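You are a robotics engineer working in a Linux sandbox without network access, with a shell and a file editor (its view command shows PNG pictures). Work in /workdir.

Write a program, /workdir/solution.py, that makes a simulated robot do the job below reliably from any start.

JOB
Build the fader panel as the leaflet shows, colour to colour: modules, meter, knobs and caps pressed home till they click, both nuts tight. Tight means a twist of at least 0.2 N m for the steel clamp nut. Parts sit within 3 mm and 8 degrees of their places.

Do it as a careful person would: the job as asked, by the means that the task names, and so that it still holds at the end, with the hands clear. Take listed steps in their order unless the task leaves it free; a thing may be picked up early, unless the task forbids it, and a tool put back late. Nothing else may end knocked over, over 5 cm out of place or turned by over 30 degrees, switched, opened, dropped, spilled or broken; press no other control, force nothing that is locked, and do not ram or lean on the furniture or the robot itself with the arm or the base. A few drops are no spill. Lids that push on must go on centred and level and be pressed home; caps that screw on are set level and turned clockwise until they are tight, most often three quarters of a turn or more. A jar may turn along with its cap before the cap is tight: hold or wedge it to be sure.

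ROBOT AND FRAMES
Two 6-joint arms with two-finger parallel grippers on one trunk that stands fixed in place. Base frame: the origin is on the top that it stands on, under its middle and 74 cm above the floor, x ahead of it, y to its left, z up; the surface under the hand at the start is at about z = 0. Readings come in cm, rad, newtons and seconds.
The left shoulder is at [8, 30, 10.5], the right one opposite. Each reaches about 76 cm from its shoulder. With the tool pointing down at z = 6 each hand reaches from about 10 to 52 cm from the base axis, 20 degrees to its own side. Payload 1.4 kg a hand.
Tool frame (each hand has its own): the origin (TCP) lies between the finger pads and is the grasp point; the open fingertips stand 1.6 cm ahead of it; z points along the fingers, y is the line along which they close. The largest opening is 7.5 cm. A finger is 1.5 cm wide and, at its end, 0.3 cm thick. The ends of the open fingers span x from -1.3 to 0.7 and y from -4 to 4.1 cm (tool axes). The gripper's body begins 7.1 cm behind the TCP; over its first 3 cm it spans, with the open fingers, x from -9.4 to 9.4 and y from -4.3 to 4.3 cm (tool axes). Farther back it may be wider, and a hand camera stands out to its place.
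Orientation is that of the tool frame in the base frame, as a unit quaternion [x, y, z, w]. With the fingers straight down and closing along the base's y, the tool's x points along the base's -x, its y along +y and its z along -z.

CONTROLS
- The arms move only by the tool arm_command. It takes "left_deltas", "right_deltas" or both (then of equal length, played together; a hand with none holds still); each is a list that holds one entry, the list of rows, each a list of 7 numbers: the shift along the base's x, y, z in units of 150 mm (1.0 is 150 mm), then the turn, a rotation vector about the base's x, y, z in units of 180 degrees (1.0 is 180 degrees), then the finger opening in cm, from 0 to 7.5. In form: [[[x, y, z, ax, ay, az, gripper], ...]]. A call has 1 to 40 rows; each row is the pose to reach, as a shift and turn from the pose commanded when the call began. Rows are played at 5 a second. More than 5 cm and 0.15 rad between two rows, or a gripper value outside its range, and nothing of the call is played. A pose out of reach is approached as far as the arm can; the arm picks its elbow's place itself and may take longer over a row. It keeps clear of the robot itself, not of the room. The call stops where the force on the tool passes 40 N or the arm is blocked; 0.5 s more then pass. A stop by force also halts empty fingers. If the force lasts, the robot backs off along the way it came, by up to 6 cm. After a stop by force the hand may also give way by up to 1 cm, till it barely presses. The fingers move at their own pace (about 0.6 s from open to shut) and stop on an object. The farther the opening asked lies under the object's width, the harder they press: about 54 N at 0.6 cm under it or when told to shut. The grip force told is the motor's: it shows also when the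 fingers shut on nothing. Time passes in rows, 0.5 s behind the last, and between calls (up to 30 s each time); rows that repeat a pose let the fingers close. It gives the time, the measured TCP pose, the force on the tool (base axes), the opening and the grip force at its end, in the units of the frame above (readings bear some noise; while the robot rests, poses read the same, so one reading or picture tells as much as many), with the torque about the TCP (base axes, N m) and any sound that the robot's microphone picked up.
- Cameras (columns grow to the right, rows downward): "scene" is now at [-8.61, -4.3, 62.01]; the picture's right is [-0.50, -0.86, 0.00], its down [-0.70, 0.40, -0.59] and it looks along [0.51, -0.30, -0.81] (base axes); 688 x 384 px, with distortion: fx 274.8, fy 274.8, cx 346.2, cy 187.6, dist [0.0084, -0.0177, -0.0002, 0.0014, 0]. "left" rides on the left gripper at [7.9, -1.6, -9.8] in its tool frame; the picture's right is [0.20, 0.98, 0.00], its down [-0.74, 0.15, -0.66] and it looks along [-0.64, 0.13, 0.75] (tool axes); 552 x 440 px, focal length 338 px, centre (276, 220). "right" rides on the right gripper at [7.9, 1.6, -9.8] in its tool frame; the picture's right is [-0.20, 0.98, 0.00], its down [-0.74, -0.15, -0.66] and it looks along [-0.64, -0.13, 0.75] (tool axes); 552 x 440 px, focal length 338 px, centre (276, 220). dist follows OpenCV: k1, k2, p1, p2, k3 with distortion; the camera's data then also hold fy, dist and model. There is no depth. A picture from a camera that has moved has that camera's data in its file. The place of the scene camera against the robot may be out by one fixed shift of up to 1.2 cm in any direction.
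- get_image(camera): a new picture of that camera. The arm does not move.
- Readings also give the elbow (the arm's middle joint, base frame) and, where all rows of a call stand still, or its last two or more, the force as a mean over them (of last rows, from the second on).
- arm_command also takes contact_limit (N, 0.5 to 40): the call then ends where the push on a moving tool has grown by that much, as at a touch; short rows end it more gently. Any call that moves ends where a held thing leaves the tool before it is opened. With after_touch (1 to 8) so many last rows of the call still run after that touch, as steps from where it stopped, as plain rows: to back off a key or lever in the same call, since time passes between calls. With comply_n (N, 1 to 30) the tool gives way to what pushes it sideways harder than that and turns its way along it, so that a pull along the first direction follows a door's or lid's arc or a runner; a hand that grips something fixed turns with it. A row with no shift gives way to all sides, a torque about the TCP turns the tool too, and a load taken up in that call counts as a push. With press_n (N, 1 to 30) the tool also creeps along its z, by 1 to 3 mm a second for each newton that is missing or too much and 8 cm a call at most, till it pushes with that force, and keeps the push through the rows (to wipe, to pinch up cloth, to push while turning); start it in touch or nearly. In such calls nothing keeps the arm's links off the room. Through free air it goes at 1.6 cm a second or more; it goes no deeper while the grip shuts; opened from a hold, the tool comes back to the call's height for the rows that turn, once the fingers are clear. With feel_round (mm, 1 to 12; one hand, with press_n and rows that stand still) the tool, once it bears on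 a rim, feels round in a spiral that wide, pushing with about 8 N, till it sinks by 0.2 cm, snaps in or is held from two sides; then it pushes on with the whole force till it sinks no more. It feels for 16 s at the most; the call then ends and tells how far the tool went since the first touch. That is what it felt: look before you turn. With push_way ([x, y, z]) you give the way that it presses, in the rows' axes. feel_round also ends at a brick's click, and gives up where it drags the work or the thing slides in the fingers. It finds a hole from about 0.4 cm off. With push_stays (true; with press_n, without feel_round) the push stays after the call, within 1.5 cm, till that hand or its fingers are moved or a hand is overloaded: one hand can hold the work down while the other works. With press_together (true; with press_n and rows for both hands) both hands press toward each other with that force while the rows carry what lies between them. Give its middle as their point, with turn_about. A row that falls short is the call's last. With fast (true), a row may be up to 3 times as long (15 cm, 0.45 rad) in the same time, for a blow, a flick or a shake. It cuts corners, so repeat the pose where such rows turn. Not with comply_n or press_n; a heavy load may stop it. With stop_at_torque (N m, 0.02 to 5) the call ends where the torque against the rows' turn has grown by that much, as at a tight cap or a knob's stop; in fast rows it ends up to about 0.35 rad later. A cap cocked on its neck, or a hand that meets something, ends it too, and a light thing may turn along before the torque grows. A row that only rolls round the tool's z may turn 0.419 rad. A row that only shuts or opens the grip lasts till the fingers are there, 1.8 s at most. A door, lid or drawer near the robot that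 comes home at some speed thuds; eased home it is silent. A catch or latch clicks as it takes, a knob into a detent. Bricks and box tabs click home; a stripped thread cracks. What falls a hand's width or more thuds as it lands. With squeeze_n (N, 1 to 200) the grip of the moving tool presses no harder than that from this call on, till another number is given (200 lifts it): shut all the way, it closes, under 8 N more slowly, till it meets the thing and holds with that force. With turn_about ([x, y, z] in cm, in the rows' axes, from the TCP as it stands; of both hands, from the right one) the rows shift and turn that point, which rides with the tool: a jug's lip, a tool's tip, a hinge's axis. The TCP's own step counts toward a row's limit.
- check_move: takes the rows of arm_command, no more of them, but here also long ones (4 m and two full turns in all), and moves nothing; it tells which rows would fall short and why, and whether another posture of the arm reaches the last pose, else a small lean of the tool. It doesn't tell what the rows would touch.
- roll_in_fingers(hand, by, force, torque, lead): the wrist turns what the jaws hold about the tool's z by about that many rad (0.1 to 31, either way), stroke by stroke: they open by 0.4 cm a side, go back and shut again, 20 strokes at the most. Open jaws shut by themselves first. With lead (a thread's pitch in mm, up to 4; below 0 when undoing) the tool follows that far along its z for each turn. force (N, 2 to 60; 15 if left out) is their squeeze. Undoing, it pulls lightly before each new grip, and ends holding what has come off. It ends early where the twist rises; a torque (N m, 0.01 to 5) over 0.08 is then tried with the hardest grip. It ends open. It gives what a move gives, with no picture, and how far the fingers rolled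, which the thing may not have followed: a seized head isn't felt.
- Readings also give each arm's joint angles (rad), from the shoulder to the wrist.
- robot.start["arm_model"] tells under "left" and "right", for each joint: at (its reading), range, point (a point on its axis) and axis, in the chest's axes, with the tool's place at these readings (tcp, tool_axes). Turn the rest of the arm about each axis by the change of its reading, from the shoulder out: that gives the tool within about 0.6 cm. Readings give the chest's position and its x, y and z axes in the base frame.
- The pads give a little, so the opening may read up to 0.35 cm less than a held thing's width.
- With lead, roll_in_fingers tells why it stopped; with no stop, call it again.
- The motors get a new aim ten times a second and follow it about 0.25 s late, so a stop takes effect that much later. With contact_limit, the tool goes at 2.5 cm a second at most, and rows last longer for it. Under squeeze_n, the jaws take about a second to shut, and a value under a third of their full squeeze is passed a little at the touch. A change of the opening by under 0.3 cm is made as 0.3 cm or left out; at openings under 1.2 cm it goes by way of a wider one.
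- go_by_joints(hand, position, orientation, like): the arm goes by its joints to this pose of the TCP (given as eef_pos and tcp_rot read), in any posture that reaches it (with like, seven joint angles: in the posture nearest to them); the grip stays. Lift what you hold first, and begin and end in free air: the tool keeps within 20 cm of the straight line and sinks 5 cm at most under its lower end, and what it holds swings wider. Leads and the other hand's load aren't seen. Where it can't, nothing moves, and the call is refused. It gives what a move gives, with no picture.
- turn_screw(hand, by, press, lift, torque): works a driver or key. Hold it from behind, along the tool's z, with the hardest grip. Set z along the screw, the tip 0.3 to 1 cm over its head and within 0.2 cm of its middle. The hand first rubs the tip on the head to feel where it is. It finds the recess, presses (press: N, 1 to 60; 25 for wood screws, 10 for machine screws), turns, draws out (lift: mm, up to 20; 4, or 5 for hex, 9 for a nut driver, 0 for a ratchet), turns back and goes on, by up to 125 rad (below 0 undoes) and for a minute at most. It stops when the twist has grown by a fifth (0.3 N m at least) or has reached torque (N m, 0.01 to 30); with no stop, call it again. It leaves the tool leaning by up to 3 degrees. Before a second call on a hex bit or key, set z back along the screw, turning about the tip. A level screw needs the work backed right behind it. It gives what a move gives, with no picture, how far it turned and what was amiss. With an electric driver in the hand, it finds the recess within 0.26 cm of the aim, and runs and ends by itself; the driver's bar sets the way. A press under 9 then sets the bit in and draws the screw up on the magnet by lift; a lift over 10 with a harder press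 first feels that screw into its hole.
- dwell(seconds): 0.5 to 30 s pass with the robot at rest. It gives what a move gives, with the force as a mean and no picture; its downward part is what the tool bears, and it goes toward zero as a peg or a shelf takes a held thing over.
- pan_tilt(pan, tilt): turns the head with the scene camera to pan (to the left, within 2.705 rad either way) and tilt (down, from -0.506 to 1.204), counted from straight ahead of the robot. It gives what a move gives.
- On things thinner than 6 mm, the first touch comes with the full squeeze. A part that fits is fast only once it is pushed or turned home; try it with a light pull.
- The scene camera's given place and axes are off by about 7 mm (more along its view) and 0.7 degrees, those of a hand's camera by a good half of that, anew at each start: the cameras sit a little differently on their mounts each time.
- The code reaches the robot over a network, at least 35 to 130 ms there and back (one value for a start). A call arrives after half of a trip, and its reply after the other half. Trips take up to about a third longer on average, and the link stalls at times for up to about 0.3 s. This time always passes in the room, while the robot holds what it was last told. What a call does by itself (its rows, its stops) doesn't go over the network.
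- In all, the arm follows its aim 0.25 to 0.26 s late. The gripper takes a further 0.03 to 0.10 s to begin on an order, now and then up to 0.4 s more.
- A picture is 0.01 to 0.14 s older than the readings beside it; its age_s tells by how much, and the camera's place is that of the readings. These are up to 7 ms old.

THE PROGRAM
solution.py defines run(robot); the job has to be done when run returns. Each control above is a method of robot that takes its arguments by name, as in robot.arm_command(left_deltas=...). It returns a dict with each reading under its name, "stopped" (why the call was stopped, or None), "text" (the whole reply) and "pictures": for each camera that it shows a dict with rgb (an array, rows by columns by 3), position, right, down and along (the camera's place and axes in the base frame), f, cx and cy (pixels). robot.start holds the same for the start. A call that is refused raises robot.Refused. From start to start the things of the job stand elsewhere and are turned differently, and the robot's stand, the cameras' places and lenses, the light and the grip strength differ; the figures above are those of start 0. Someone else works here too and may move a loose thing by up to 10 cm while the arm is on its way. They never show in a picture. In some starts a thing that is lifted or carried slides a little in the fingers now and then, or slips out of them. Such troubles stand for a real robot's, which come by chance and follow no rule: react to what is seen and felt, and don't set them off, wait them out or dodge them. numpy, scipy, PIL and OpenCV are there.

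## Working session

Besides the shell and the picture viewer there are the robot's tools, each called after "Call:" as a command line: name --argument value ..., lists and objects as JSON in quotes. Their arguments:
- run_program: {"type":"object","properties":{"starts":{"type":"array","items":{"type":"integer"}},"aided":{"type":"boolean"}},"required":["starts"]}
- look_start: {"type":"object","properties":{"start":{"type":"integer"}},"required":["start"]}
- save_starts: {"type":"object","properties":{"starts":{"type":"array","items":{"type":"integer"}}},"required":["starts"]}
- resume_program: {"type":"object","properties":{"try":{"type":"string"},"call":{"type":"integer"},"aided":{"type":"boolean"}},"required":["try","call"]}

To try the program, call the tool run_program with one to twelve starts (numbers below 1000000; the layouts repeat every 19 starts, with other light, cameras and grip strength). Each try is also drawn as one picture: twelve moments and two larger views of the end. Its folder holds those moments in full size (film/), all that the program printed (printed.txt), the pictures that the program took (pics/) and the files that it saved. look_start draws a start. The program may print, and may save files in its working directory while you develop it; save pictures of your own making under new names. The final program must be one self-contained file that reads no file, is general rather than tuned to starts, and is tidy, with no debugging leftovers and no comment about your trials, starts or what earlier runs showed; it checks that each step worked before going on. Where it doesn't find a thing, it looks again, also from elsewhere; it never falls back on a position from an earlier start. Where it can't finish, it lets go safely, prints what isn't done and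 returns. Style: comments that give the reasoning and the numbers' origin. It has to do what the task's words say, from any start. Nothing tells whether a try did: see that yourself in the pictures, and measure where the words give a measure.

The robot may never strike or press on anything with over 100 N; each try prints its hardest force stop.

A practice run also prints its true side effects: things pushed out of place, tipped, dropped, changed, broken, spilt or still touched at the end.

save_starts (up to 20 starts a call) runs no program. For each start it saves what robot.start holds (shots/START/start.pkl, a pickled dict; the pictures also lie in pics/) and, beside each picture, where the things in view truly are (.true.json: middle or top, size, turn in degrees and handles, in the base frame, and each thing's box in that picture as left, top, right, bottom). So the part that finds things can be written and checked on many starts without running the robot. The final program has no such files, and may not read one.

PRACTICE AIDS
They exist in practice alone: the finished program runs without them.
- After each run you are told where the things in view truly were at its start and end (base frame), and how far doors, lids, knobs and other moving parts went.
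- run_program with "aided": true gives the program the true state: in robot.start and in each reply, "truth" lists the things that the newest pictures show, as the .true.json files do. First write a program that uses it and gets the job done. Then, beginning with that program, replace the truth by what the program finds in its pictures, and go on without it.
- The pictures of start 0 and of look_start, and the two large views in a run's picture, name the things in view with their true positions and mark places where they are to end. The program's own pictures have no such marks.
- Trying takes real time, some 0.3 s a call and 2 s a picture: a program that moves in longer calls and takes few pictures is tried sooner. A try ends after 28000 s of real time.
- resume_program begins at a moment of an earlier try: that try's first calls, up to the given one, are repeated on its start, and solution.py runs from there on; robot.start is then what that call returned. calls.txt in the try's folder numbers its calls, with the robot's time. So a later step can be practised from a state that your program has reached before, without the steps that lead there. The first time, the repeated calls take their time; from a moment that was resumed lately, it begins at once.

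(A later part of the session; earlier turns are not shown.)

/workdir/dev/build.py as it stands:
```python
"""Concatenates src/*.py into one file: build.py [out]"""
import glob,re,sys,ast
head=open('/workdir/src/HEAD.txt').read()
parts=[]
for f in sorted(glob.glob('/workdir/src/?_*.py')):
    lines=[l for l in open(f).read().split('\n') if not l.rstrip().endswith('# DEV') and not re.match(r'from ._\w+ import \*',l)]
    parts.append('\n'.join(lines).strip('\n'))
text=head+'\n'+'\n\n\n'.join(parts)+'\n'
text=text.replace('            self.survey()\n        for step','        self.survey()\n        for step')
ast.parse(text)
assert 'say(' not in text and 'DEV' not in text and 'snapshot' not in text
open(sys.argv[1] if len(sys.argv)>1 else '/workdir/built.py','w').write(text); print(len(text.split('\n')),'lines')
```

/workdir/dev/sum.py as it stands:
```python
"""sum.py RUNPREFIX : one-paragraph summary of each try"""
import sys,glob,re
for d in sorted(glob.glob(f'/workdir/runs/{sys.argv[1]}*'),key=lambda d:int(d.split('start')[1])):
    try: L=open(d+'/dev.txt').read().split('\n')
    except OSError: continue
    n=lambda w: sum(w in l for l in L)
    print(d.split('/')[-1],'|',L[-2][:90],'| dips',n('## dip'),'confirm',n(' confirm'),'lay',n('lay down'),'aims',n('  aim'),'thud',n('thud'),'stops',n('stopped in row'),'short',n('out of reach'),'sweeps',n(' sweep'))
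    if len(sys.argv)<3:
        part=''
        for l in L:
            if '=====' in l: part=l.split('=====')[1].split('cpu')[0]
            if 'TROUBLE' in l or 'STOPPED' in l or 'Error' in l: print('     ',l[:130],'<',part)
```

```bash
cd /workdir/dev && cat ../src/d_arm.py
```

```text
from c_models import *
from base import say  # DEV

# ---------------------------------------------------------------------------
# An arm: where it truly is, and how to get it to a pose in spite of friction.
# ---------------------------------------------------------------------------

OPEN = 7.5
TIP = 1.48  # the fingertips' place along the tool's z, from touching the console


class Chain:
    """The arm's joints, from robot.start["arm_model"]."""

    MOVING = [0, 1, 3, 4, 5, 6]  # the third of the seven readings is a dummy

    def __init__(self, start, hand):
        model = start["arm_model"][hand]
        chest = pose(start["chest position"], np.array(start["chest axes"]).T)
        self.at, self.range = (np.array(model[k])[self.MOVING] for k in ("at", "range"))
        self.points = apply(chest, np.array(model["point"])[self.MOVING])
        self.axes = unit(np.array(model["axis"])[self.MOVING] @ chest[:3, :3].T)
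        axes = Rotation.from_matrix(np.array(model["tool_axes"]).T).as_matrix()
        self.tool = chest @ pose(model["tcp"], axes)
        # With these readings the upper arm stands upright and the rest points along +x.
        self.square = np.array([0, 0, np.pi / 2, 0, np.pi / 2, 0])
        tool, axes, points = self.frames(self.square)
        self.sign = np.sign([axes[0, 2], axes[1, 1], axes[2, 1], axes[3, 1], axes[4, 2], axes[5, 0]])
        self.foot = points[0]
        wrist = np.array([points[4, 0], points[0, 1], points[5, 2]])
        self.wrist_in_tool = apply(inverse(tool), wrist)
        self.tool_axes = tool[:3, :3]
        # The arm's plane as complex numbers: outward + 1j * upward.
        plane = [complex(p[0] - self.foot[0], p[2]) for p in (*points[1:4], wrist)]
        self.shoulder, self.links = plane[0], np.diff(plane)

    def frames(self, q):
        """The tool's pose, and each joint's axis and a point on it; q may be an array of readings."""
        R, t = np.eye(3), np.zeros(3)
        axes, points = np.empty((2, 6, *np.shape(q)[:-1], 3))
        for j, angle in enumerate((np.asarray(q) - self.at).T):
            axes[j], points[j] = R @ self.axes[j], R @ self.points[j] + t
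            R = R @ rotation(np.multiply.outer(angle, self.axes[j]))
            t = points[j] - R @ self.points[j]
        return pose(t, R) @ self.tool, axes, points

    def forward(self, q):
        return self.frames(q)[0]

    def jacobian(self, q, point=None):
        """Shift of a point (the TCP if none is given) and turn, per rad of each joint."""
        T, axes, points = self.frames(q)
        return np.r_[np.cross(axes, (T[:3, 3] if point is None else point) - points).T, axes.T]

    def solve(self, T):
        """Joint angles (elbow up) for a tool pose or an array of them; NaN where the arm is too short."""
        x, y, z = np.moveaxis(T[..., :3, :3] @ self.wrist_in_tool + T[..., :3, 3] - self.foot * (1, 1, 0), -1, 0)
        heading = np.arctan2(y, x)
        R = np.moveaxis(T[..., :3, :3] @ self.tool_axes.T, (-2, -1), (0, 1))
        out = np.cos(heading) * R[0] + np.sin(heading) * R[1]
        across = np.cos(heading) * R[1] - np.sin(heading) * R[0]
        pitch = np.arctan2(-R[2, 0], out[0])
        swing = np.arcsin(np.clip(across[0], -1, 1))
        roll = np.arctan2(-across[2], across[1])
        upper, fore, hand = self.links
        span = np.hypot(x, y) + 1j * z - self.shoulder - hand * np.exp(-1j * pitch)
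        bend = (abs(span) ** 2 - abs(upper) ** 2 - abs(fore) ** 2) / (2 * abs(upper) * abs(fore))
        elbow = np.arccos(np.clip(bend, -1, 1)) + np.angle(fore / upper)
        lift = np.angle((upper + fore * np.exp(-1j * elbow)) / span)
        angles = np.stack([heading, lift, elbow, wrap(pitch - lift - elbow), swing, roll], axis=-1)
        return np.where(np.abs(bend)[..., None] < 1, self.square + self.sign * angles, np.nan)

    def leeway(self, q):
        """How near (rad) the joints come to their ends; below 0 where they can't get there."""
        return np.nan_to_num(np.minimum(q - self.range[:, 0], self.range[:, 1] - q).min(axis=-1), nan=-1)

    def overbend(self, q):
        """How far (rad) the wrist may fall short of these readings. With the elbow nearly straight,
        a centimetre of error in the arm's place brings it to its stop up to 0.2 rad early."""
        return np.maximum(q[..., 3] - self.range[3, 1] + 0.3 * np.maximum(1.25 - q[..., 2], 0), 0)

    def within(self, q, margin):
        return np.clip(q, self.range[:, 0] + margin, self.range[:, 1] - margin)

    def weight_torque(self, q):
        """Rough torque (N m) of the arm's own weight on each joint; it only scales the sag."""
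        T, axes, p = self.frames(q)
        centres = np.array([(p[1] + p[2]) / 2, (p[2] + p[3]) / 2, p[3], p[4], apply(T, -11 * EZ)])
        weights = np.triu(np.tile([13.7, 9.8, 4.4, 3.9, 8.8], (6, 1)), -1)
        levers = weights @ centres - weights.sum(1)[:, None] * p
        return (axes[:, 1] * levers[:, 0] - axes[:, 0] * levers[:, 1]) / 100


class Calibration:
    """What lies between the joint readings and the true poses of tool and camera.

    A state is (readings, the side of its backlash that each joint is on).
    """

    ZERO, FOOT, SAG, LASH, MOUNT = (slice(k, k + 6) for k in range(0, 30, 6))
    # Usual values and their spread. The task gives 2 to 6 degrees for the tool and about
    # 4 mm for the camera; sag (rad per N m) and backlash are from pictures of the console.
    USUAL = np.r_[np.zeros(12), np.array([0, 0, 0, 0.4, 0.7, 0]) * DEG,
                  np.array([0.15, 0.04, 0.02, 0.05, 0.08, 0.09]) * DEG, np.zeros(6)]
    SPREAD = np.r_[np.array([1.5, 1.5, 1.5, 2.5, 2.5, 2.5]) * DEG, 1.3, 1.3, 0.6, np.array([0.25, 0.25, 0.8]) * DEG,
                   np.array([0.001, 0.05, 0.08, 0.3, 0.3, 0.1]) * DEG, np.full(6, 0.05 * DEG),
                   np.full(3, 0.3), np.full(3, 0.3 * DEG)]
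    # The right camera in its tool frame; the left one is its mirror image.
    RIGHT_MOUNT = small_pose(np.array([7.87, 1.623, -9.853, -0.5154, -0.6319, 1.6895]))

    def __init__(self, chain, hand):
        self.chain = chain
        self.design = self.RIGHT_MOUNT
        if hand == "left":
            self.design = np.diag([1, -1, 1, 1]) @ self.design @ np.diag([-1, 1, 1, 1])
        self.value, self.covariance = self.USUAL.copy(), np.diag(self.SPREAD ** 2)
        self.sightings = []
        self.drift = np.eye(4)  # what the last picture showed beyond the model; it holds only near there

    @property
    def mount(self):
        return self.design @ small_pose(self.value[self.MOUNT])

    def slack(self, q, side):
        """True joint angles less their readings."""
        v = self.value
        return v[self.ZERO] + v[self.SAG] * self.chain.weight_torque(q) - v[self.LASH] * side

    @property
    def base(self):
        return self.drift @ small_pose(self.value[self.FOOT])

    def tool(self, q, side=0.0):
        return self.base @ self.chain.forward(q + self.slack(q, side))

    def rough_readings(self, poses):
        """The joint readings for many poses at once, the sag left out."""
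        return self.chain.solve(inverse(self.base) @ poses) - self.value[self.ZERO]

    def readings(self, T):
        """The joint readings with which the tool truly is at T, or None."""
        q = self.rough_readings(T)
        return None if np.isnan(q[0]) else q - self.value[self.SAG] * self.chain.weight_torque(q)

    def expect(self, state, place):
        """A thing's pose in the camera, its change with each parameter, and its scatter.

        A state of None stands for a thing that is at that place in the tool's frame.
        """
        if state is None:
            J = np.c_[np.zeros((6, 24)), -np.eye(6)]
            return inverse(self.mount) @ place, J, spread(inverse(self.mount), 0.06, 0.25 * DEG)
        q, side = state
        back = inverse(self.tool(q, side) @ self.mount)
        joints = -adjoint(back @ self.base) @ self.chain.jacobian(q + self.slack(q, side), np.zeros(3))
        J = np.c_[joints, -adjoint(back), joints * self.chain.weight_torque(q), -joints * side, -np.eye(6)]
        # The readings come in steps of 0.1 degrees.
        scatter = joints @ joints.T * (0.06 * DEG) ** 2 + spread(np.eye(4), 0.02, 0.03 * DEG)
        return back @ place, J, scatter

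    def prior(self, state, place):
        T, J, scatter = self.expect(state, place)
        return T, J @ self.covariance @ J.T + scatter

    def learn(self, state, place, fit):
        """Adds a sighting of a thing whose place is known, and solves for all of them anew."""
        self.sightings.append((state, place, fit.T, np.linalg.inv(fit.information + 1e-3 * np.eye(6))))
        del self.sightings[12:-40]
        for _ in range(3 if len(self.sightings) < 8 else 1):
            H, g = np.diag(self.SPREAD ** -2), (self.USUAL - self.value) / self.SPREAD ** 2
            for state, place, seen, blur in self.sightings:
                T, J, scatter = self.expect(state, place)
                miss, W = six_of(seen @ inverse(T)), np.linalg.inv(scatter + blur)
                if seen is not fit.T:
                    W = W / max(1.0, miss @ W @ miss / 20)
                H, g = H + J.T @ W @ J, g + J.T @ W @ miss
            self.covariance = np.linalg.inv(H)
            self.value = self.value + self.covariance @ g


class Arm:
    """Drives one arm by its joints.

    A joint follows its command (aim) only when that leads it by more than its friction
    allows, so every move is commanded that much farther. The lead that each joint needs,
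    backwards and forwards, is learnt from where the moves end.
    """

    DRAG = np.array([0.007, 0.016, 0.012, 0.009, 0.012, 0.009])  # rad, from step responses
    STIFFNESS = np.array([80, 85, 75, 7, 7, 7.0])  # N m per rad, from pressing on the console
    SLIP = 0.0025  # rad: scatter of the place where a joint sticks again
    STEP = np.array([4.6, 0.14])  # a row may go 5 cm and 0.15 rad
    SUBSETS = np.array(list(itertools.product((0, 1), repeat=6)), bool)[1:]

    def __init__(self, robot, hand):
        self.robot, self.hand = robot, hand
        self.chain = Chain(robot.start, hand)
        self.model = Calibration(self.chain, hand)
        self.q, self.side = self.joints_in(robot.start), np.zeros(6)
        self.aim, self.aim_known = self.q.copy(), False
        self.leads = np.array([-self.DRAG, self.DRAG])
        self.grip, self.parked, self.load = OPEN, False, None
        self.clicks = 0
        self.read(robot.start)

    def joints_in(self, reply):
        return np.array(reply[self.hand + "_joint angles"])[Chain.MOVING]

    @property
    def lash(self):
        return np.maximum(self.model.value[Calibration.LASH], 2e-4)

    @property
    def state(self):
        return self.q.copy(), self.side.copy()

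    @property
    def here(self):
        """The joint readings that stand for the present pose, backlash taken out."""
        return self.q - self.lash * self.side

    @property
    def tool(self):
        return self.model.tool(self.q, self.side)

    def moved_to(self, q):
        self.side = np.clip(self.side + (q - self.q) / self.lash, -1, 1)
        self.q = q

    def read(self, reply):
        self.reply = reply
        self.moved_to(self.joints_in(reply))
        self.opening = reply[self.hand + "_opening"]
        self.force = np.array(reply.get(self.hand + "_mean force", reply[self.hand + "_wrist_force"]))  # DEV
        self.clicks += any(word in str(reply.get("heard")) for word in ("snap", "click"))
        return reply

    def relax(self):
        """Takes all push off the joints. It commands them outright, while rows only tell changes."""
        aim = self.chain.within(self.q + self.leads.mean(axis=0), 0.01)
        T = self.chain.forward(aim)
        try:
            self.read(self.robot.go_by_joints(hand=self.hand, position=T[:3, 3].tolist(),
                                              orientation=Rotation.from_matrix(T[:3, :3]).as_quat().tolist(),
                                              like=np.insert(aim, 2, 0.0).tolist()))
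            self.aim, self.aim_known = aim, not self.reply["stopped"]
        except self.robot.Refused:
            # So near its own body, the arm has to leave by rows from the command that it has.
            pass

    def rows(self, aims):
        origin = self.chain.forward(self.aim)
        return {self.hand + "_deltas": [[np.r_[gap(origin, self.chain.forward(aim)) / np.repeat([15, np.pi], 3),
                                               self.grip].tolist() for aim in aims]]}

    def spaced(self, last, path, rows=1.0):
        """The path with points put in between, so that no step is longer than that many rows may be."""
        steps = []
        for q in path:
            n, size = 0, 1.0
            while size >= 1:
                n = max(n + 1, int(n * size))
                between = [last + (q - last) * k / n for k in range(n + 1)]
                poses = [self.chain.forward(point) for point in between]
                size = max((np.linalg.norm(gap(A, B).reshape(2, 3), axis=1) / (rows * self.STEP)).max()
                           for A, B in zip(poses, poses[1:]))
            steps, last = steps + between[1:], q
        return steps

    def rest(self):
        """Waits until the arm has stopped swinging, which may take more than a second."""
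        for _ in range(5):
            before = self.q
            self.read(self.robot.dwell(seconds=0.5))
            say('    rest', np.rint((self.q - before) * 1000)) if np.abs(self.q - before).max() > 0.015 else 0  # DEV
            if np.abs(self.q - before).max() < 0.008:
                return

    def command(self, aims, free=True, **options):
        """Plays joint commands as rows. free tells that the tool touches nothing at the end."""
        steps, before = self.spaced(self.aim, aims, 3 if options.get("fast") else 1), self.q
        for first in range(0, len(steps), 40):
            part = steps[first:first + 40]
            reply = self.robot.arm_command(**self.rows(part), **options)
            if not reply["stopped"]:
                for aim in part[:-1]:
                    self.moved_to(np.clip(self.q, aim - self.leads[1], aim - self.leads[0]))
            self.aim = part[-1].copy()
            self.read(reply)
            # A stop or a row that falls short sets the command back to where the arm is.
            if reply["stopped"] or "out of reach" in reply["text"] or free and np.abs(self.aim - self.q).max() > 0.09:
                self.aim, self.aim_known = self.q.copy(), False
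                return reply
        if free and np.abs(self.q - before).max() > 0.1:
            self.rest()
        if free and self.aim_known:
            lead = self.aim - self.q
            for way, sign in enumerate((-1, 1)):
                # A joint that slid shows its lead; one that should have shows that it needs more.
                shown = ((np.abs(self.q - before) > 0.003) & (sign * self.side > 0.5) & (sign * lead > 0)
                         | (sign * (lead - self.leads[way]) > 0))
                change = np.clip(lead - self.leads[way], -0.008, 0.008)
                self.leads[way] = np.clip(self.leads[way] + 0.5 * shown * change, -3 * self.DRAG, 3 * self.DRAG)
        return reply

    def leading(self, path):
        """The commands with which the joints pass along a path of readings."""
        aims, last, aim = [], self.here, self.q + self.leads.mean(axis=0)
        for q in path:
            moves = np.abs(q - last) > 0.001
            aim = np.where(moves, q + np.where(q > last, self.leads[1] + self.lash, self.leads[0] - self.lash), aim)
            last = np.where(moves, q, last)
            aims.append(aim)
        return aims

    def follow(self, path, **options):
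        if not self.aim_known:
            self.relax()
        return self.command(self.leading(path), **options)

    def cruise(self, legs):
        """Follows paths one after the other. The soft arm swings about once a second,
        and rows that are averaged over that time hardly set it off."""
        rows, last = [], self.here
        for leg in filter(len, legs):
            steps = [last] * 4 + self.spaced(last, leg, 0.95) + [leg[-1]] * 4
            rows, last = rows + [np.mean(steps[k:k + 5], axis=0) for k in range(len(steps) - 4)], leg[-1]
        self.follow(rows)

    def reaches(self, T, margin=0.05):
        """The readings for a pose, if no joint comes nearer than margin to its end."""
        q = self.model.readings(T)
        return None if q is None or self.chain.leeway(q) < margin else q

    def line(self, goal, step=1.5, origin=None):
        """The readings along the straight line to a pose; None if it leaves the arm's reach."""
        origin = self.tool if origin is None else origin
        way = gap(origin, goal)
        n = int(max(np.linalg.norm(way[:3]) / step, np.linalg.norm(way[3:]) / 0.1)) + 1
        path = [self.reaches(nudged(origin, way * k / n), 0.015) for k in range(1, n + 1)]
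        return None if any(q is None for q in path) else path

    def settle(self, goal, shift=0.1, twist=1.0 * DEG, point=np.zeros(3), tries=6):
        """Small corrections until a point of the tool is near its goal; both bounds may be per axis."""
        q = self.model.readings(goal)
        bounds = np.r_[np.broadcast_to(shift, 3), np.broadcast_to(twist, 3)]
        J = self.chain.jacobian(q, apply(self.chain.forward(q), point)) / bounds[:, None]
        for _ in range(tries):
            miss = J @ (q - self.here)
            if miss @ miss < 1:
                return
            # Each joint that is moved adds its scatter, so only those move that are worth it.
            best, step = miss @ miss, None
            for joints in self.SUBSETS:
                A = J[:, joints]
                change = np.linalg.solve(A.T @ A + np.eye(joints.sum()) / 0.05 ** 2, A.T @ miss)
                cost = ((miss - A @ change) ** 2).sum() + (A ** 2).sum() * self.SLIP ** 2
                if cost < best and np.abs(change).min() > 0.0011:
                    best, step = cost, np.eye(6)[:, joints] @ change
            if step is None:
                return
            self.follow([self.here + step])

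    def lowered(self, q, point, depth):
        """Readings with a point of the tool that much lower, by the shoulder alone.

        That joint is level with the work, and while the others stick they add no scatter.
        """
        return q + np.eye(6)[1] * depth / -self.chain.jacobian(q, apply(self.chain.forward(q), point))[2, 1]

    def pushing(self, q, point, force, twist=0.0):
        """The command with which a point of the tool, which is at the readings q, pushes down (N)
        and twists clockwise (N m)."""
        J = self.chain.jacobian(q, apply(self.chain.forward(q), point))
        torque = -force * J[2] / 100 - twist * J[5]
        drag = np.clip(torque / self.STIFFNESS, -self.DRAG, self.DRAG)
        return self.chain.within(q + self.leads.mean(axis=0) + drag + torque / self.STIFFNESS, 0.01)

    def set_grip(self, opening, **options):
        self.grip = float(np.clip(opening, 0, OPEN))
        return self.command([self.aim], free=False, **options)

    def picture(self):
        picture = Picture(self.robot.get_image(camera=self.hand)["pictures"][self.hand], self.hand)
        picture.state = self.state
        picture.camera = self.tool @ self.model.mount
        back = inverse(self.model.mount)
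        picture.blockers = [solid.moved(back) for solid in gripper_solids(self.opening)]
        return picture
```

```bash
cd /workdir && df -h . | tail -1; du -sh runs; cat solution.py; cat dev/stop.txt; rm -rf dev/src_043; cp -r src dev/src_043; python dev/build.py && python -c "import built; print('ok')"
```

```text
/dev/vda        252G  3.5G   78G   5% /
2.0G	runs
import os; os.environ['OPENBLAS_NUM_THREADS']='1'
import sys; sys.path[:0]=['/workdir/dev','/workdir/src']
from drive import run
none
3091 lines
ok
```

Call:
run_program --starts '[38,54,39,40,41,44,45,46]'

```text
start 38: the program ran to its end; ended at 1605 s after 1161 calls; force stops 0; side effects: none; picture: runs/043_start38/film.png
truly, at the start (base frame, cm): module clamp bar middle [46.5, -13.5, 2.3], turned -90.0 degrees; red channel module middle [29.5, -36.5, 3.1], turned -90.0 degrees; red gain knob middle [16.8, -53.8, 0.8], turned 94.0 degrees; red fader cap middle [11.9, 7.9, 0.7], turned -85.0 degrees; red square keycap middle [41.9, 7.6, 1.6], turned -147.0 degrees; yellow channel module middle [29.5, -44.5, 3.1], turned -90.0 degrees; yellow gain knob middle [44.8, 24.9, 0.9], turned 49.0 degrees; yellow fader cap middle [44.4, -56.1, 1.7], turned 49.0 degrees; yellow square keycap middle [49.9, -54.8, 1.6], turned -16.0 degrees; blue channel module middle [29.5, 11.5, 3.1], turned -90.0 degrees; blue fader cap middle [46.7, -39.7, 1.7], turned 44.0 degrees; blue square keycap middle [45.6, 19.5, 1.6], turned 130.0 degrees; green channel module middle [29.5, 3.5, 3.1], turned -90.0 degrees; green gain knob middle [47.0, 12.1, 1.9], turned -18.0 degrees; green fader cap middle [40.3, -52.6, 1.7], turned 116.0 degrees; green square keycap middle [22.9, 20.4, 1.6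], turned -57.0 degrees
truly, at the end (base frame, cm): module clamp bar middle [38.3, -13.5, 5.2], turned -90.0 degrees; red channel module middle [30.0, -7.2, 4.1], turned -90.0 degrees; red gain knob middle [35.3, -7.2, 5.8], turned -111.0 degrees; red fader cap middle [27.4, -7.2, 5.6], turned -89.0 degrees; red square keycap middle [23.3, -7.2, 5.5], turned 0.0 degrees; yellow channel module middle [30.0, -11.4, 4.1], turned -90.0 degrees; yellow gain knob middle [35.3, -11.4, 5.8], turned 42.0 degrees; yellow fader cap middle [27.4, -11.4, 5.6], turned 90.0 degrees; yellow square keycap middle [23.3, -11.4, 5.5], turned -1.0 degrees; blue channel module middle [30.0, -15.6, 4.1], turned -90.0 degrees; blue gain knob middle [35.3, -15.6, 5.8], turned -103.0 degrees; blue fader cap middle [27.4, -15.6, 5.6], turned 90.0 degrees; blue square keycap middle [23.3, -15.6, 5.5], turned -90.0 degrees; green channel module middle [30.0, -19.8, 4.1], turned -90.0 degrees; green gain knob middle [35.3, -19.8, 5.8], turned -134.0 degrees; green fader cap middle [27.4, -19.8, 5.6], turned 91.0 degrees
UNDONE []

start 54: the program ran to its end; ended at 1490 s after 1110 calls; force stops 0; side effects: none; picture: runs/043_start54/film.png
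truly, at the start (base frame, cm): module clamp bar middle [46.5, -13.5, 2.3], turned -90.0 degrees; red channel module middle [29.5, -36.5, 3.1], turned -90.0 degrees; red gain knob middle [14.3, -24.4, 0.9], turned -22.0 degrees; red fader cap middle [13.1, 16.8, 0.7], turned 59.0 degrees; red square keycap middle [36.0, 31.8, 0.6], turned -60.0 degrees; yellow channel module middle [29.5, -44.5, 3.1], turned -90.0 degrees; yellow gain knob middle [48.0, 2.1, 1.9], turned -88.0 degrees; yellow fader cap middle [28.6, -55.9, 1.7], turned -121.0 degrees; yellow square keycap middle [43.4, -52.4, 1.6], turned -159.0 degrees; blue channel module middle [29.5, 11.5, 3.1], turned -90.0 degrees; blue fader cap middle [48.0, -52.7, 1.7], turned -65.0 degrees; blue square keycap middle [39.8, 27.1, 0.6], turned 36.0 degrees; green channel module middle [29.5, 3.5, 3.1], turned -90.0 degrees; green gain knob middle [31.0, 28.6, 0.9], turned 9.0 degrees; green fader cap middle [40.9, -40.7, 1.7], turned -13.0 degrees; green square keycap middle [10.5, 11.3, 0.6], turned 9.0 degrees
truly, at the end (base frame, cm): module clamp bar middle [38.3, -13.5, 5.2], turned 90.0 degrees; red channel module middle [30.0, -7.2, 4.1], turned -90.0 degrees; red gain knob middle [35.3, -7.2, 5.8], turned -7.0 degrees; red fader cap middle [27.4, -7.2, 5.6], turned 90.0 degrees; red square keycap middle [23.3, -7.2, 5.5], turned 91.0 degrees; yellow channel module middle [30.0, -11.4, 4.1], turned -90.0 degrees; yellow gain knob middle [35.3, -11.4, 5.8], turned 31.0 degrees; yellow fader cap middle [27.4, -11.4, 5.6], turned -91.0 degrees; yellow square keycap middle [23.3, -11.4, 5.5], turned -91.0 degrees; blue channel module middle [30.0, -15.6, 4.1], turned -90.0 degrees; blue gain knob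 middle [35.3, -15.6, 5.8], turned -53.0 degrees; blue fader cap middle [27.4, -15.6, 5.6], turned -90.0 degrees; blue square keycap middle [23.3, -15.6, 5.5], turned -179.0 degrees; green channel module middle [30.0, -19.8, 4.1], turned -90.0 degrees; green gain knob middle [35.3, -19.8, 5.8], turned -88.0 degrees; green fader cap middle [27.4, -19.8, 5.6], turned -90.0 degrees
UNDONE []

start 39: the program ran to its end; ended at 1647 s after 1297 calls; force stops 0; side effects: none; picture: runs/043_start39/film.png
truly, at the start (base frame, cm): module clamp bar middle [46.5, -13.5, 2.3], turned -90.0 degrees; red channel module middle [29.5, -36.5, 3.1], turned -90.0 degrees; red gain knob middle [14.6, -52.6, 0.9], turned -47.0 degrees; red fader cap middle [4.3, 7.9, 0.7], turned 131.0 degrees; red square keycap middle [32.3, 17.3, 1.6], turned -120.0 degrees; yellow channel module middle [29.5, -44.5, 3.1], turned -90.0 degrees; yellow gain knob middle [36.3, 24.6, 0.9], turned -164.0 degrees; yellow fader cap middle [49.9, -54.3, 1.7], turned -27.0 degrees; yellow square keycap middle [45.6, -52.8, 1.6], turned 146.0 degrees; blue channel module middle [29.5, 11.5, 3.1], turned -90.0 degrees; blue gain knob middle [16.4, -24.7, 0.9], turned 40.0 degrees; blue fader cap middle [49.1, -39.3, 1.7], turned 171.0 degrees; blue square keycap middle [41.0, 14.3, 1.6], turned -149.0 degrees; green channel module middle [29.5, 3.5, 3.1], turned -90.0 degrees; green gain knob middle [44.1, 8.7, 1.9], turned 101.0 degrees; green fader cap middle [42.3, -42.1, 1.7], turned -12.0 degrees
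truly, at the end (base frame, cm): module clamp bar middle [38.3, -13.4, 5.2], turned 90.0 degrees; red channel module middle [30.0, -7.2, 4.1], turned -90.0 degrees; red gain knob middle [35.3, -7.2, 5.8], turned -1.0 degrees; red fader cap middle [27.4, -7.2, 5.6], turned 91.0 degrees; red square keycap middle [23.3, -7.2, 5.5], turned 1.0 degrees; yellow channel module middle [30.0, -11.4, 4.1], turned -90.0 degrees; yellow gain knob middle [35.3, -11.4, 5.8], turned 61.0 degrees; yellow fader cap middle [27.4, -11.4, 5.6], turned 89.0 degrees; yellow square keycap middle [23.3, -11.4, 5.5], turned 1.0 degrees; blue channel module middle [30.0, -15.6, 4.1], turned -90.0 degrees; blue gain knob middle [35.3, -15.6, 5.8], turned 39.0 degrees; blue fader cap middle [27.4, -15.6, 5.6], turned 91.0 degrees; blue square keycap middle [23.3, -15.6, 5.5], turned 1.0 degrees; green channel module middle [30.0, -19.8, 4.1], turned -90.0 degrees; green gain knob middle [35.3, -19.8, 5.8], turned -94.0 degrees; green fader cap middle [27.4, -19.8, 5.6], turned -89.0 degrees
UNDONE []

start 40: the program ran to its end; ended at 1575 s after 1195 calls; force stops 0; side effects: none; picture: runs/043_start40/film.png
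truly, at the start (base frame, cm): module clamp bar middle [46.5, -13.5, 2.3], turned -90.0 degrees; red channel module middle [29.5, -36.5, 3.1], turned -90.0 degrees; red fader cap middle [11.5, 4.8, 0.7], turned -144.0 degrees; red square keycap middle [30.0, 23.2, 1.6], turned -96.0 degrees; yellow channel module middle [29.5, -44.5, 3.1], turned -90.0 degrees; yellow gain knob middle [40.3, 22.0, 1.9], turned -115.0 degrees; yellow fader cap middle [39.0, -49.3, 1.7], turned -99.0 degrees; yellow square keycap middle [49.3, -39.1, 1.6], turned -57.0 degrees; blue channel module middle [29.5, 11.5, 3.1], turned -90.0 degrees; blue fader cap middle [40.9, -45.8, 1.7], turned -57.0 degrees; blue square keycap middle [34.1, 33.1, 0.6], turned -16.0 degrees; green channel module middle [29.5, 3.5, 3.1], turned -90.0 degrees; green gain knob middle [47.1, 26.0, 0.9], turned -156.0 degrees; green fader cap middle [46.1, -54.2, 1.7], turned 69.0 degrees; green square keycap middle [7.0, 6.9, 0.6], turned -108.0 degrees; needle meter middle [45.7, -30.5, 2.8], turned -90.0 degrees
truly, at the end (base frame, cm): module clamp bar middle [38.4, -13.5, 5.2], turned 90.0 degrees; red channel module middle [30.0, -7.2, 4.1], turned -90.0 degrees; red gain knob middle [35.3, -7.2, 5.8], turned -167.0 degrees; red fader cap middle [27.4, -7.2, 5.6], turned 91.0 degrees; red square keycap middle [23.3, -7.2, 5.5], turned -89.0 degrees; yellow channel module middle [30.0, -11.4, 4.1], turned -90.0 degrees; yellow gain knob middle [35.3, -11.4, 5.8], turned -175.0 degrees; yellow fader cap middle [27.4, -11.4, 5.6], turned -91.0 degrees; yellow square keycap middle [23.3, -11.4, 5.5], turned 89.0 degrees; blue channel module middle [30.0, -15.6, 4.1], turned -90.0 degrees; blue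 gain knob middle [35.3, -15.6, 5.8], turned 96.0 degrees; blue fader cap middle [27.4, -15.6, 5.6], turned -90.0 degrees; blue square keycap middle [23.3, -15.6, 5.5], turned -178.0 degrees; green channel module middle [30.0, -19.8, 4.1], turned -90.0 degrees; green gain knob middle [35.3, -19.8, 5.8], turned 102.0 degrees; green fader cap middle [27.4, -19.8, 5.6], turned -89.0 degrees
UNDONE []

start 41: the program ran to its end; ended at 1586 s after 1216 calls; force stops 0; side effects: none; picture: runs/043_start41/film.png
truly, at the start (base frame, cm): module clamp bar middle [46.5, -23.5, 2.3], turned -90.0 degrees; red channel module middle [29.5, -46.5, 3.1], turned -90.0 degrees; red gain knob middle [14.7, -44.4, 0.9], turned -25.0 degrees; red fader cap middle [5.9, 8.0, 0.7], turned 61.0 degrees; red square keycap middle [48.5, -0.2, 1.6], turned -8.0 degrees; yellow channel module middle [29.5, -54.5, 3.1], turned -90.0 degrees; yellow gain knob middle [34.2, 13.2, 1.9], turned -13.0 degrees; yellow fader cap middle [48.2, -46.2, 1.7], turned -7.0 degrees; blue channel module middle [29.5, 1.5, 3.1], turned -90.0 degrees; blue gain knob middle [13.9, -56.5, 0.9], turned 151.0 degrees; blue fader cap middle [29.5, -64.8, 1.7], turned -81.0 degrees; blue square keycap middle [44.5, -1.1, 1.6], turned 35.0 degrees; green channel module middle [29.5, -6.5, 3.1], turned -90.0 degrees; green gain knob middle [48.8, 13.0, 1.9], turned 8.0 degrees; green fader cap middle [39.8, -62.6, 1.7], turned -126.0 degrees; green square keycap middle [7.8, -8.6, 0.6], turned 148.0 degrees
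truly, at the end (base frame, cm): module clamp bar middle [38.3, -23.5, 5.2], turned -91.0 degrees; red channel module middle [30.0, -17.2, 4.1], turned -90.0 degrees; red gain knob middle [35.3, -17.2, 5.8], turned -25.0 degrees; red fader cap middle [27.4, -17.2, 5.6], turned 91.0 degrees; red square keycap middle [23.3, -17.2, 5.5], turned -92.0 degrees; yellow channel module middle [30.0, -21.4, 4.1], turned -90.0 degrees; yellow gain knob middle [35.3, -21.4, 5.8], turned -14.0 degrees; yellow fader cap middle [27.4, -21.4, 5.6], turned -89.0 degrees; yellow square keycap middle [23.3, -21.4, 5.5], turned -89.0 degrees; blue channel module middle [30.0, -25.6, 4.1], turned -90.0 degrees; blue gain knob middle [35.3, -25.6, 5.8], turned 151.0 degrees; blue fader cap middle [27.4, -25.6, 5.6], turned -89.0 degrees; blue square keycap middle [23.3, -25.6, 5.5], turned 0.0 degrees; green channel module middle [30.0, -29.8, 4.1], turned -90.0 degrees; green gain knob middle [35.3, -29.8, 5.8], turned -53.0 degrees; green fader cap middle [27.4, -29.8, 5.6], turned -91.0 degrees
UNDONE []

start 44: the program ran to its end; ended at 3478 s after 2100 calls; force stops 0; side effects: none; picture: runs/043_start44/film.png
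truly, at the start (base frame, cm): module clamp bar middle [46.5, -13.5, 2.3], turned -90.0 degrees; red channel module middle [29.5, -36.5, 3.1], turned -90.0 degrees; red fader cap middle [11.4, 4.1, 0.7], turned -107.0 degrees; red square keycap middle [43.5, 3.5, 1.6], turned -90.0 degrees; yellow channel module middle [29.5, -44.5, 3.1], turned -90.0 degrees; yellow gain knob middle [49.2, 22.3, 1.9], turned -147.0 degrees; yellow fader cap middle [42.5, -39.1, 1.7], turned -45.0 degrees; blue channel module middle [29.5, 11.5, 3.1], turned -90.0 degrees; blue gain knob middle [16.8, -50.7, 0.8], turned 92.0 degrees; blue square keycap middle [30.7, 27.5, 0.6], turned 167.0 degrees; green channel module middle [29.5, 3.5, 3.1], turned -90.0 degrees; green gain knob middle [36.9, 24.5, 0.9], turned 93.0 degrees; green fader cap middle [46.1, -52.5, 1.7], turned 33.0 degrees; green square keycap middle [11.4, 16.3, 0.6], turned 30.0 degrees; needle meter middle [45.7, -30.5, 2.8], turned -90.0 degrees; steel clamp nut middle [37.5, 33.8, 0.7], turned 110.0 degrees
truly, at the end (base frame, cm): module clamp bar middle [38.3, -13.4, 5.2], turned 90.0 degrees; red channel module middle [30.0, -7.2, 4.1], turned -90.0 degrees; red gain knob middle [35.3, -7.2, 5.8], turned -91.0 degrees; red fader cap middle [11.4, 4.1, 0.7], turned -107.0 degrees; red square keycap middle [43.5, 3.5, 1.6], turned -90.0 degrees; yellow channel module middle [30.0, -11.4, 4.1], turned -90.0 degrees; yellow gain knob middle [35.3, -11.4, 5.8], turned 150.0 degrees; yellow fader cap middle [42.5, -39.1, 1.7], turned -45.0 degrees; yellow square keycap middle [38.5, -54.1, 1.6], turned -124.0 degrees; blue channel module middle [30.0, -15.6, 4.1], turned -90.0 degrees; blue gain knob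 middle [19.7, -68.2, 0.8], turned 83.0 degrees; blue fader cap middle [33.2, -51.8, 1.7], turned -118.0 degrees; blue square keycap middle [30.7, 27.5, 0.6], turned 167.0 degrees; green channel module middle [30.0, -19.8, 4.1], turned -90.0 degrees; green gain knob middle [35.3, -19.8, 5.8], turned 122.0 degrees; green fader cap middle [46.1, -52.5, 1.7], turned 33.0 degrees
STOPPED the leaflet's next step can't be begun
UNDONE ['blue knob', 'red fader cap', 'yellow fader cap', 'blue fader cap', 'green fader cap', 'red keycap', 'yellow keycap', 'blue keycap', 'green keycap']

start 45: the program ran to its end; ended at 1775 s after 1355 calls; force stops 0; side effects: none; picture: runs/043_start45/film.png
truly, at the start (base frame, cm): module clamp bar middle [46.5, -13.5, 2.3], turned -90.0 degrees; red channel module middle [29.5, -36.5, 3.1], turned -90.0 degrees; red gain knob middle [26.7, -49.4, 1.9], turned -58.0 degrees; red fader cap middle [13.7, 6.2, 0.7], turned 135.0 degrees; red square keycap middle [32.8, 31.5, 0.6], turned 17.0 degrees; yellow channel module middle [29.5, -44.5, 3.1], turned -90.0 degrees; yellow gain knob middle [50.3, 7.1, 1.9], turned 75.0 degrees; yellow fader cap middle [36.2, -52.8, 1.7], turned -39.0 degrees; yellow square keycap middle [46.7, -51.1, 1.6], turned -25.0 degrees; blue channel module middle [29.5, 11.5, 3.1], turned -90.0 degrees; blue gain knob middle [16.9, -33.8, 0.8], turned -91.0 degrees; blue fader cap middle [51.5, -48.8, 1.2], turned 114.0 degrees; blue square keycap middle [45.8, 24.5, 1.0], turned 80.0 degrees; green channel module middle [29.5, 3.5, 3.1], turned -90.0 degrees; green gain knob middle [45.4, 27.6, 0.9], turned -10.0 degrees; green fader cap middle [45.7, -56.4, 1.7], turned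 -135.0 degrees
truly, at the end (base frame, cm): module clamp bar middle [38.4, -13.4, 5.2], turned -90.0 degrees; red channel module middle [30.0, -7.2, 4.1], turned -90.0 degrees; red gain knob middle [35.3, -7.2, 5.8], turned -57.0 degrees; red fader cap middle [27.4, -7.2, 5.6], turned 89.0 degrees; red square keycap middle [23.3, -7.2, 5.5], turned 0.0 degrees; yellow channel module middle [30.0, -11.4, 4.1], turned -90.0 degrees; yellow gain knob middle [35.3, -11.4, 5.8], turned 91.0 degrees; yellow fader cap middle [27.4, -11.4, 5.6], turned -91.0 degrees; yellow square keycap middle [23.3, -11.4, 5.5], turned 89.0 degrees; blue channel module middle [30.0, -15.6, 4.1], turned -90.0 degrees; blue gain knob middle [35.3, -15.6, 5.8], turned 96.0 degrees; blue fader cap middle [27.4, -15.6, 5.6], turned 91.0 degrees; blue square keycap middle [23.3, -15.6, 5.5], turned -179.0 degrees; green channel module middle [30.0, -19.8, 4.1], turned -90.0 degrees; green gain knob middle [35.3, -19.8, 5.8], turned 164.0 degrees; green fader cap middle [27.4, -19.8, 5.6], turned -90.0 degrees
UNDONE []

start 46: the program ran to its end; ended at 1811 s after 1374 calls; force stops 0; side effects: none; picture: runs/043_start46/film.png
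truly, at the start (base frame, cm): module clamp bar middle [46.5, -3.5, 2.3], turned -90.0 degrees; red channel module middle [29.5, -26.5, 3.1], turned -90.0 degrees; red fader cap middle [3.0, 11.0, 0.7], turned 0.0 degrees; red square keycap middle [38.6, 39.6, 0.6], turned -26.0 degrees; yellow channel module middle [29.5, -34.5, 3.1], turned -90.0 degrees; yellow gain knob middle [40.2, 34.8, 0.9], turned 9.0 degrees; yellow fader cap middle [32.1, -39.8, 1.7], turned 171.0 degrees; yellow square keycap middle [40.3, -45.3, 1.6], turned 94.0 degrees; blue channel module middle [29.5, 21.5, 3.1], turned -90.0 degrees; blue fader cap middle [47.7, -44.3, 1.7], turned 1.0 degrees; blue square keycap middle [33.1, 29.1, 1.6], turned -180.0 degrees; green channel module middle [29.5, 13.5, 3.1], turned -90.0 degrees; green gain knob middle [46.6, 29.5, 1.9], turned -94.0 degrees; green fader cap middle [37.0, -44.5, 1.7], turned -9.0 degrees; green square keycap middle [15.8, 13.5, 0.6], turned 73.0 degrees; needle meter middle [45.5, -25.3, 2.8], turned 81.0 degrees
truly, at the end (base frame, cm): module clamp bar middle [38.3, -3.5, 5.2], turned -91.0 degrees; red channel module middle [30.0, 2.8, 4.1], turned -90.0 degrees; red gain knob middle [35.3, 2.8, 5.8], turned -133.0 degrees; red fader cap middle [27.4, 2.8, 5.6], turned -91.0 degrees; red square keycap middle [23.3, 2.8, 5.5], turned 180.0 degrees; yellow channel module middle [30.0, -1.4, 4.1], turned -90.0 degrees; yellow gain knob middle [35.3, -1.4, 5.8], turned 142.0 degrees; yellow fader cap middle [27.4, -1.4, 5.6], turned -90.0 degrees; yellow square keycap middle [23.3, -1.4, 5.5], turned -92.0 degrees; blue channel module middle [30.0, -5.6, 4.1], turned -90.0 degrees; blue gain knob middle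 [35.3, -5.6, 5.8], turned 125.0 degrees; blue fader cap middle [27.4, -5.6, 5.6], turned 90.0 degrees; blue square keycap middle [23.3, -5.6, 5.5], turned 0.0 degrees; green channel module middle [30.0, -9.8, 4.1], turned -90.0 degrees; green gain knob middle [35.3, -9.8, 5.8], turned -95.0 degrees; green fader cap middle [27.4, -9.8, 5.6], turned 89.0 degrees
UNDONE []
```

```bash
cd /workdir; python dev/sum.py 043 | cut -c1-260; grep -n "===== blue knob" runs/043_start44/dev.txt; awk '/===== blue knob/{f=1} f{print; n++} n>60{exit}' runs/043_start44/dev.txt | cut -c1-200
```

```text
043_start38 | 1161 1605s UNDONE [] cpu 88 | dips 22 confirm 20 lay 4 aims 64 thud 0 stops 0 short 0 sweeps 1
      770 1076s TROUBLE the yellow knob sits too badly in the fingers <  yellow knob 
043_start39 | 1297 1647s UNDONE [] cpu 90 | dips 30 confirm 20 lay 1 aims 86 thud 0 stops 0 short 0 sweeps 2
043_start40 | 1195 1575s UNDONE [] cpu 84 | dips 21 confirm 20 lay 3 aims 55 thud 0 stops 0 short 0 sweeps 0
      1156 1519s TROUBLE the green keycap has shifted in the fingers <  green keycap 
043_start41 | 1216 1586s UNDONE [] cpu 95 | dips 26 confirm 20 lay 3 aims 59 thud 0 stops 0 short 0 sweeps 0
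      1050 1368s TROUBLE the fingers didn't get the red keycap as planned <  red keycap 
043_start44 | 2100 3478s UNDONE ['blue knob', 'red fader cap', 'yellow fader cap', 'blue fader cap', 'gr | dips 12 confirm 11 lay 2 aims 30 thud 1 stops 1 short 4 sweeps 29
      859 1144s TROUBLE the blue knob has left the fingers <  blue knob 
      966 1376s TROUBLE the blue knob is nowhere to be seen <  blue knob 
      1090 1633s TROUBLE the blue knob is nowhere to be seen <  blue knob 
      1241 1916s TROUBLE the blue knob is nowhere to be seen <  blue knob 
      1368 2168s TROUBLE the blue knob is nowhere to be seen <  blue knob 
      1560 2496s TROUBLE the blue knob is nowhere to be seen <  blue knob 
      1694 2751s TROUBLE the blue knob is nowhere to be seen <  blue knob 
      1837 3009s TROUBLE the blue knob is nowhere to be seen <  blue knob 
      1974 3258s TROUBLE the blue knob is nowhere to be seen <  blue knob 
      2098 3471s TROUBLE the blue knob is nowhere to be seen <  blue knob 
      2098 3471s STOPPED the leaflet's next step can't be begun Traceback (most recent call last): <  blue knob 
043_start45 | 1355 1774s UNDONE [] cpu 125 | dips 28 confirm 20 lay 6 aims 67 thud 0 stops 0 short 0 sweeps 0
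      1222 1585s TROUBLE the fingers didn't get the blue keycap as planned <  blue keycap 
043_start46 | 1374 1811s UNDONE [] cpu 113 | dips 26 confirm 20 lay 4 aims 66 thud 0 stops 0 short 0 sweeps 0
043_start54 | 1110 1490s UNDONE [] cpu 87 | dips 22 confirm 20 lay 2 aims 52 thud 0 stops 0 short 0 sweeps 0
      431 600s TROUBLE the fingers didn't get the nut as planned <  None nut 
497:839 1091s ===== blue knob cpu 48
710:1423 2246s ===== blue knob cpu 124
839 1091s ===== blue knob cpu 48
839 1091s  plan blue knob [ 16.3  -51.57   0.79] 90 0.29 False ('right', False, 6.4, 36, 3.2)
844 1106s    look right free 0.0 0
844 1106s  plan blue knob [ 16.48 -51.28   0.89] 90 0.19 False ('right', False, 6.2, 36, 3.2)
847 1117s    look right free 0.0 0
847 1117s  plan blue knob [ 16.69 -51.41   0.79] 90 0.19 True ('right', False, 6.5, 36, 3.2)
850 1129s    look right free 0.0 0
850 1129s  plan blue knob [ 16.45 -51.3    0.91] 90 0.18 True ('right', False, 6.2, 36, 3.2)
854 1134s  at pick [-0.01  0.02  0.01] [-1.2 -0.8 -1.1]
855 1136s  gripped 1.47 1.6
858 1138s    look right free 0.0 0 load 0.92 [0.14 0.02 1.12] [ 0.1   0.77 -0.14]
859 1144s    ! arm_command stopped in row 22 (right hand): the held thing left the tool; the commanded pose is now the measured one ['heard: thud']
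859 1144s TROUBLE the blue knob has left the fingers
859 1144s  inspect [ 13.   -61.05   1.  ]
863 1151s    look right free 0.0 0
863 1151s  sweep [ 13.   -61.05   1.  ]
866 1155s    look right free 0.0 0
869 1159s    look right free 0.0 0
872 1163s    look right free 0.0 0
872 1163s  sweep None
875 1171s    look right 0.82 482 1.7 [ 0.    0.06 -0.03] [-0.06 -0.06 -0.04]
878 1178s    look right free 0.0 0
881 1183s    look right 0.85 1150 1.6 [ 0.03  0.01 -0.07] [-0.04  0.06 -0.05]
884 1188s    look right 0.7 88 0.7 [-0.02  0.02 -0.02] [ 0.03  0.07 -0.01]
887 1196s    look right free 0.0 0
891 1208s    look right free 0.0 0
894 1217s    look right 0.82 246 1.4 [0.02 0.04 0.  ] [ 0.09 -0.08  0.07]
897 1223s    look right free 0.0 0
900 1228s    look right 0.81 609 1.2 [-0.04 -0.01  0.  ] [-0.01  0.07  0.  ]
903 1237s    look right free 0.0 0
908 1250s    look left 0.86 800 1.7 [ 0.02  0.05 -0.03] [ 0.14 -0.06  0.04]
912 1257s    look left free 0.0 0
912 1257s  sweep None
917 1271s    look right free 0.0 0
920 1277s    look right free 0.96 20
924 1284s    look right 0.84 316 1.4 [-0.03  0.   -0.02] [-0.06  0.12 -0.03]
927 1290s    look right free 0.63 58
930 1296s    look right 0.81 1228 1.7 [ 0.    0.04 -0.05] [-0.04  0.02  0.09]
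933 1302s    look right free 0.0 0
937 1313s    look right free 0.0 0
940 1318s    look right 0.82 746 1.5 [ 0.01 -0.01 -0.03] [-0.02 -0.03  0.04]
943 1327s    look right free 0.0 0
946 1336s    look right 0.85 1011 1.9 [ 0.04 -0.    0.01] [-0.01 -0.11  0.07]
951 1349s    look left free 0.0 0
954 1355s    look left 0.86 547 1.6 [0.05 0.02 0.04] [-0.06 -0.11  0.07]
957 1361s    look left free 0.0 0
960 1366s    look left 0.83 788 1.8 [ 0.02  0.03 -0.03] [ 0.12 -0.07  0.12]
963 1370s    look left 0.83 784 1.0 [-0.02  0.01 -0.01] [0.09 0.05 0.02]
966 1376s    look left 0.8 279 1.1 [-0.   -0.04  0.03] [-0.1  -0.06 -0.03]
966 1376s TROUBLE the blue knob is nowhere to be seen
966 1376s  sweep [ 13.   -61.05   1.  ]
972 1387s    look right free 0.0 0
975 1393s    look right free 0.0 0
978 1398s    look right free 0.0 0
981 1401s    look right free 0.0 0
981 1401s  sweep None
984 1408s    look right 0.79 98 0.6 [-0.   -0.02  0.  ] [-0.04  0.   -0.01]
987 1415s    look right 0.87 76 2.3 [ 0.01 -0.08 -0.  ] [-0.15 -0.01 -0.06]
989 1421s     rest [ 4. -3.  2. -2. -2. 18.]
991 1422s    look right 0.88 1072 1.4 [ 0.03  0.01 -0.03] [-0.05  0.04  0.03]
994 1426s    look right free 0.77 22
```

```bash
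cd /workdir && ls runs/043_start44/film runs/043_start44 | head -40; cd dev; python v.py 043_start44 858,863,866,869,872,887,891,897 2>&1 | tail -2
```

```text
runs/043_start44:
calls.txt
dev.txt
film
film.png
looks.pkl
moves.pkl
pics
printed.txt
snap_128.pkl
snap_1368.pkl
snap_1423.pkl
snap_158.pkl
snap_192.pkl
snap_232.pkl
snap_266.pkl
snap_294.pkl
snap_350.pkl
snap_476.pkl
snap_528.pkl
snap_769.pkl
snap_802.pkl
snap_839.pkl
snap_96.pkl
solution.py

runs/043_start44/film:
00_0s.png
01_77s.png
02_175s.png
03_342s.png
04_660s.png
05_909s.png
06_1128s.png
07_1542s.png
08_2116s.png
09_2606s.png
10_3045s.png
11_3478s.png
```

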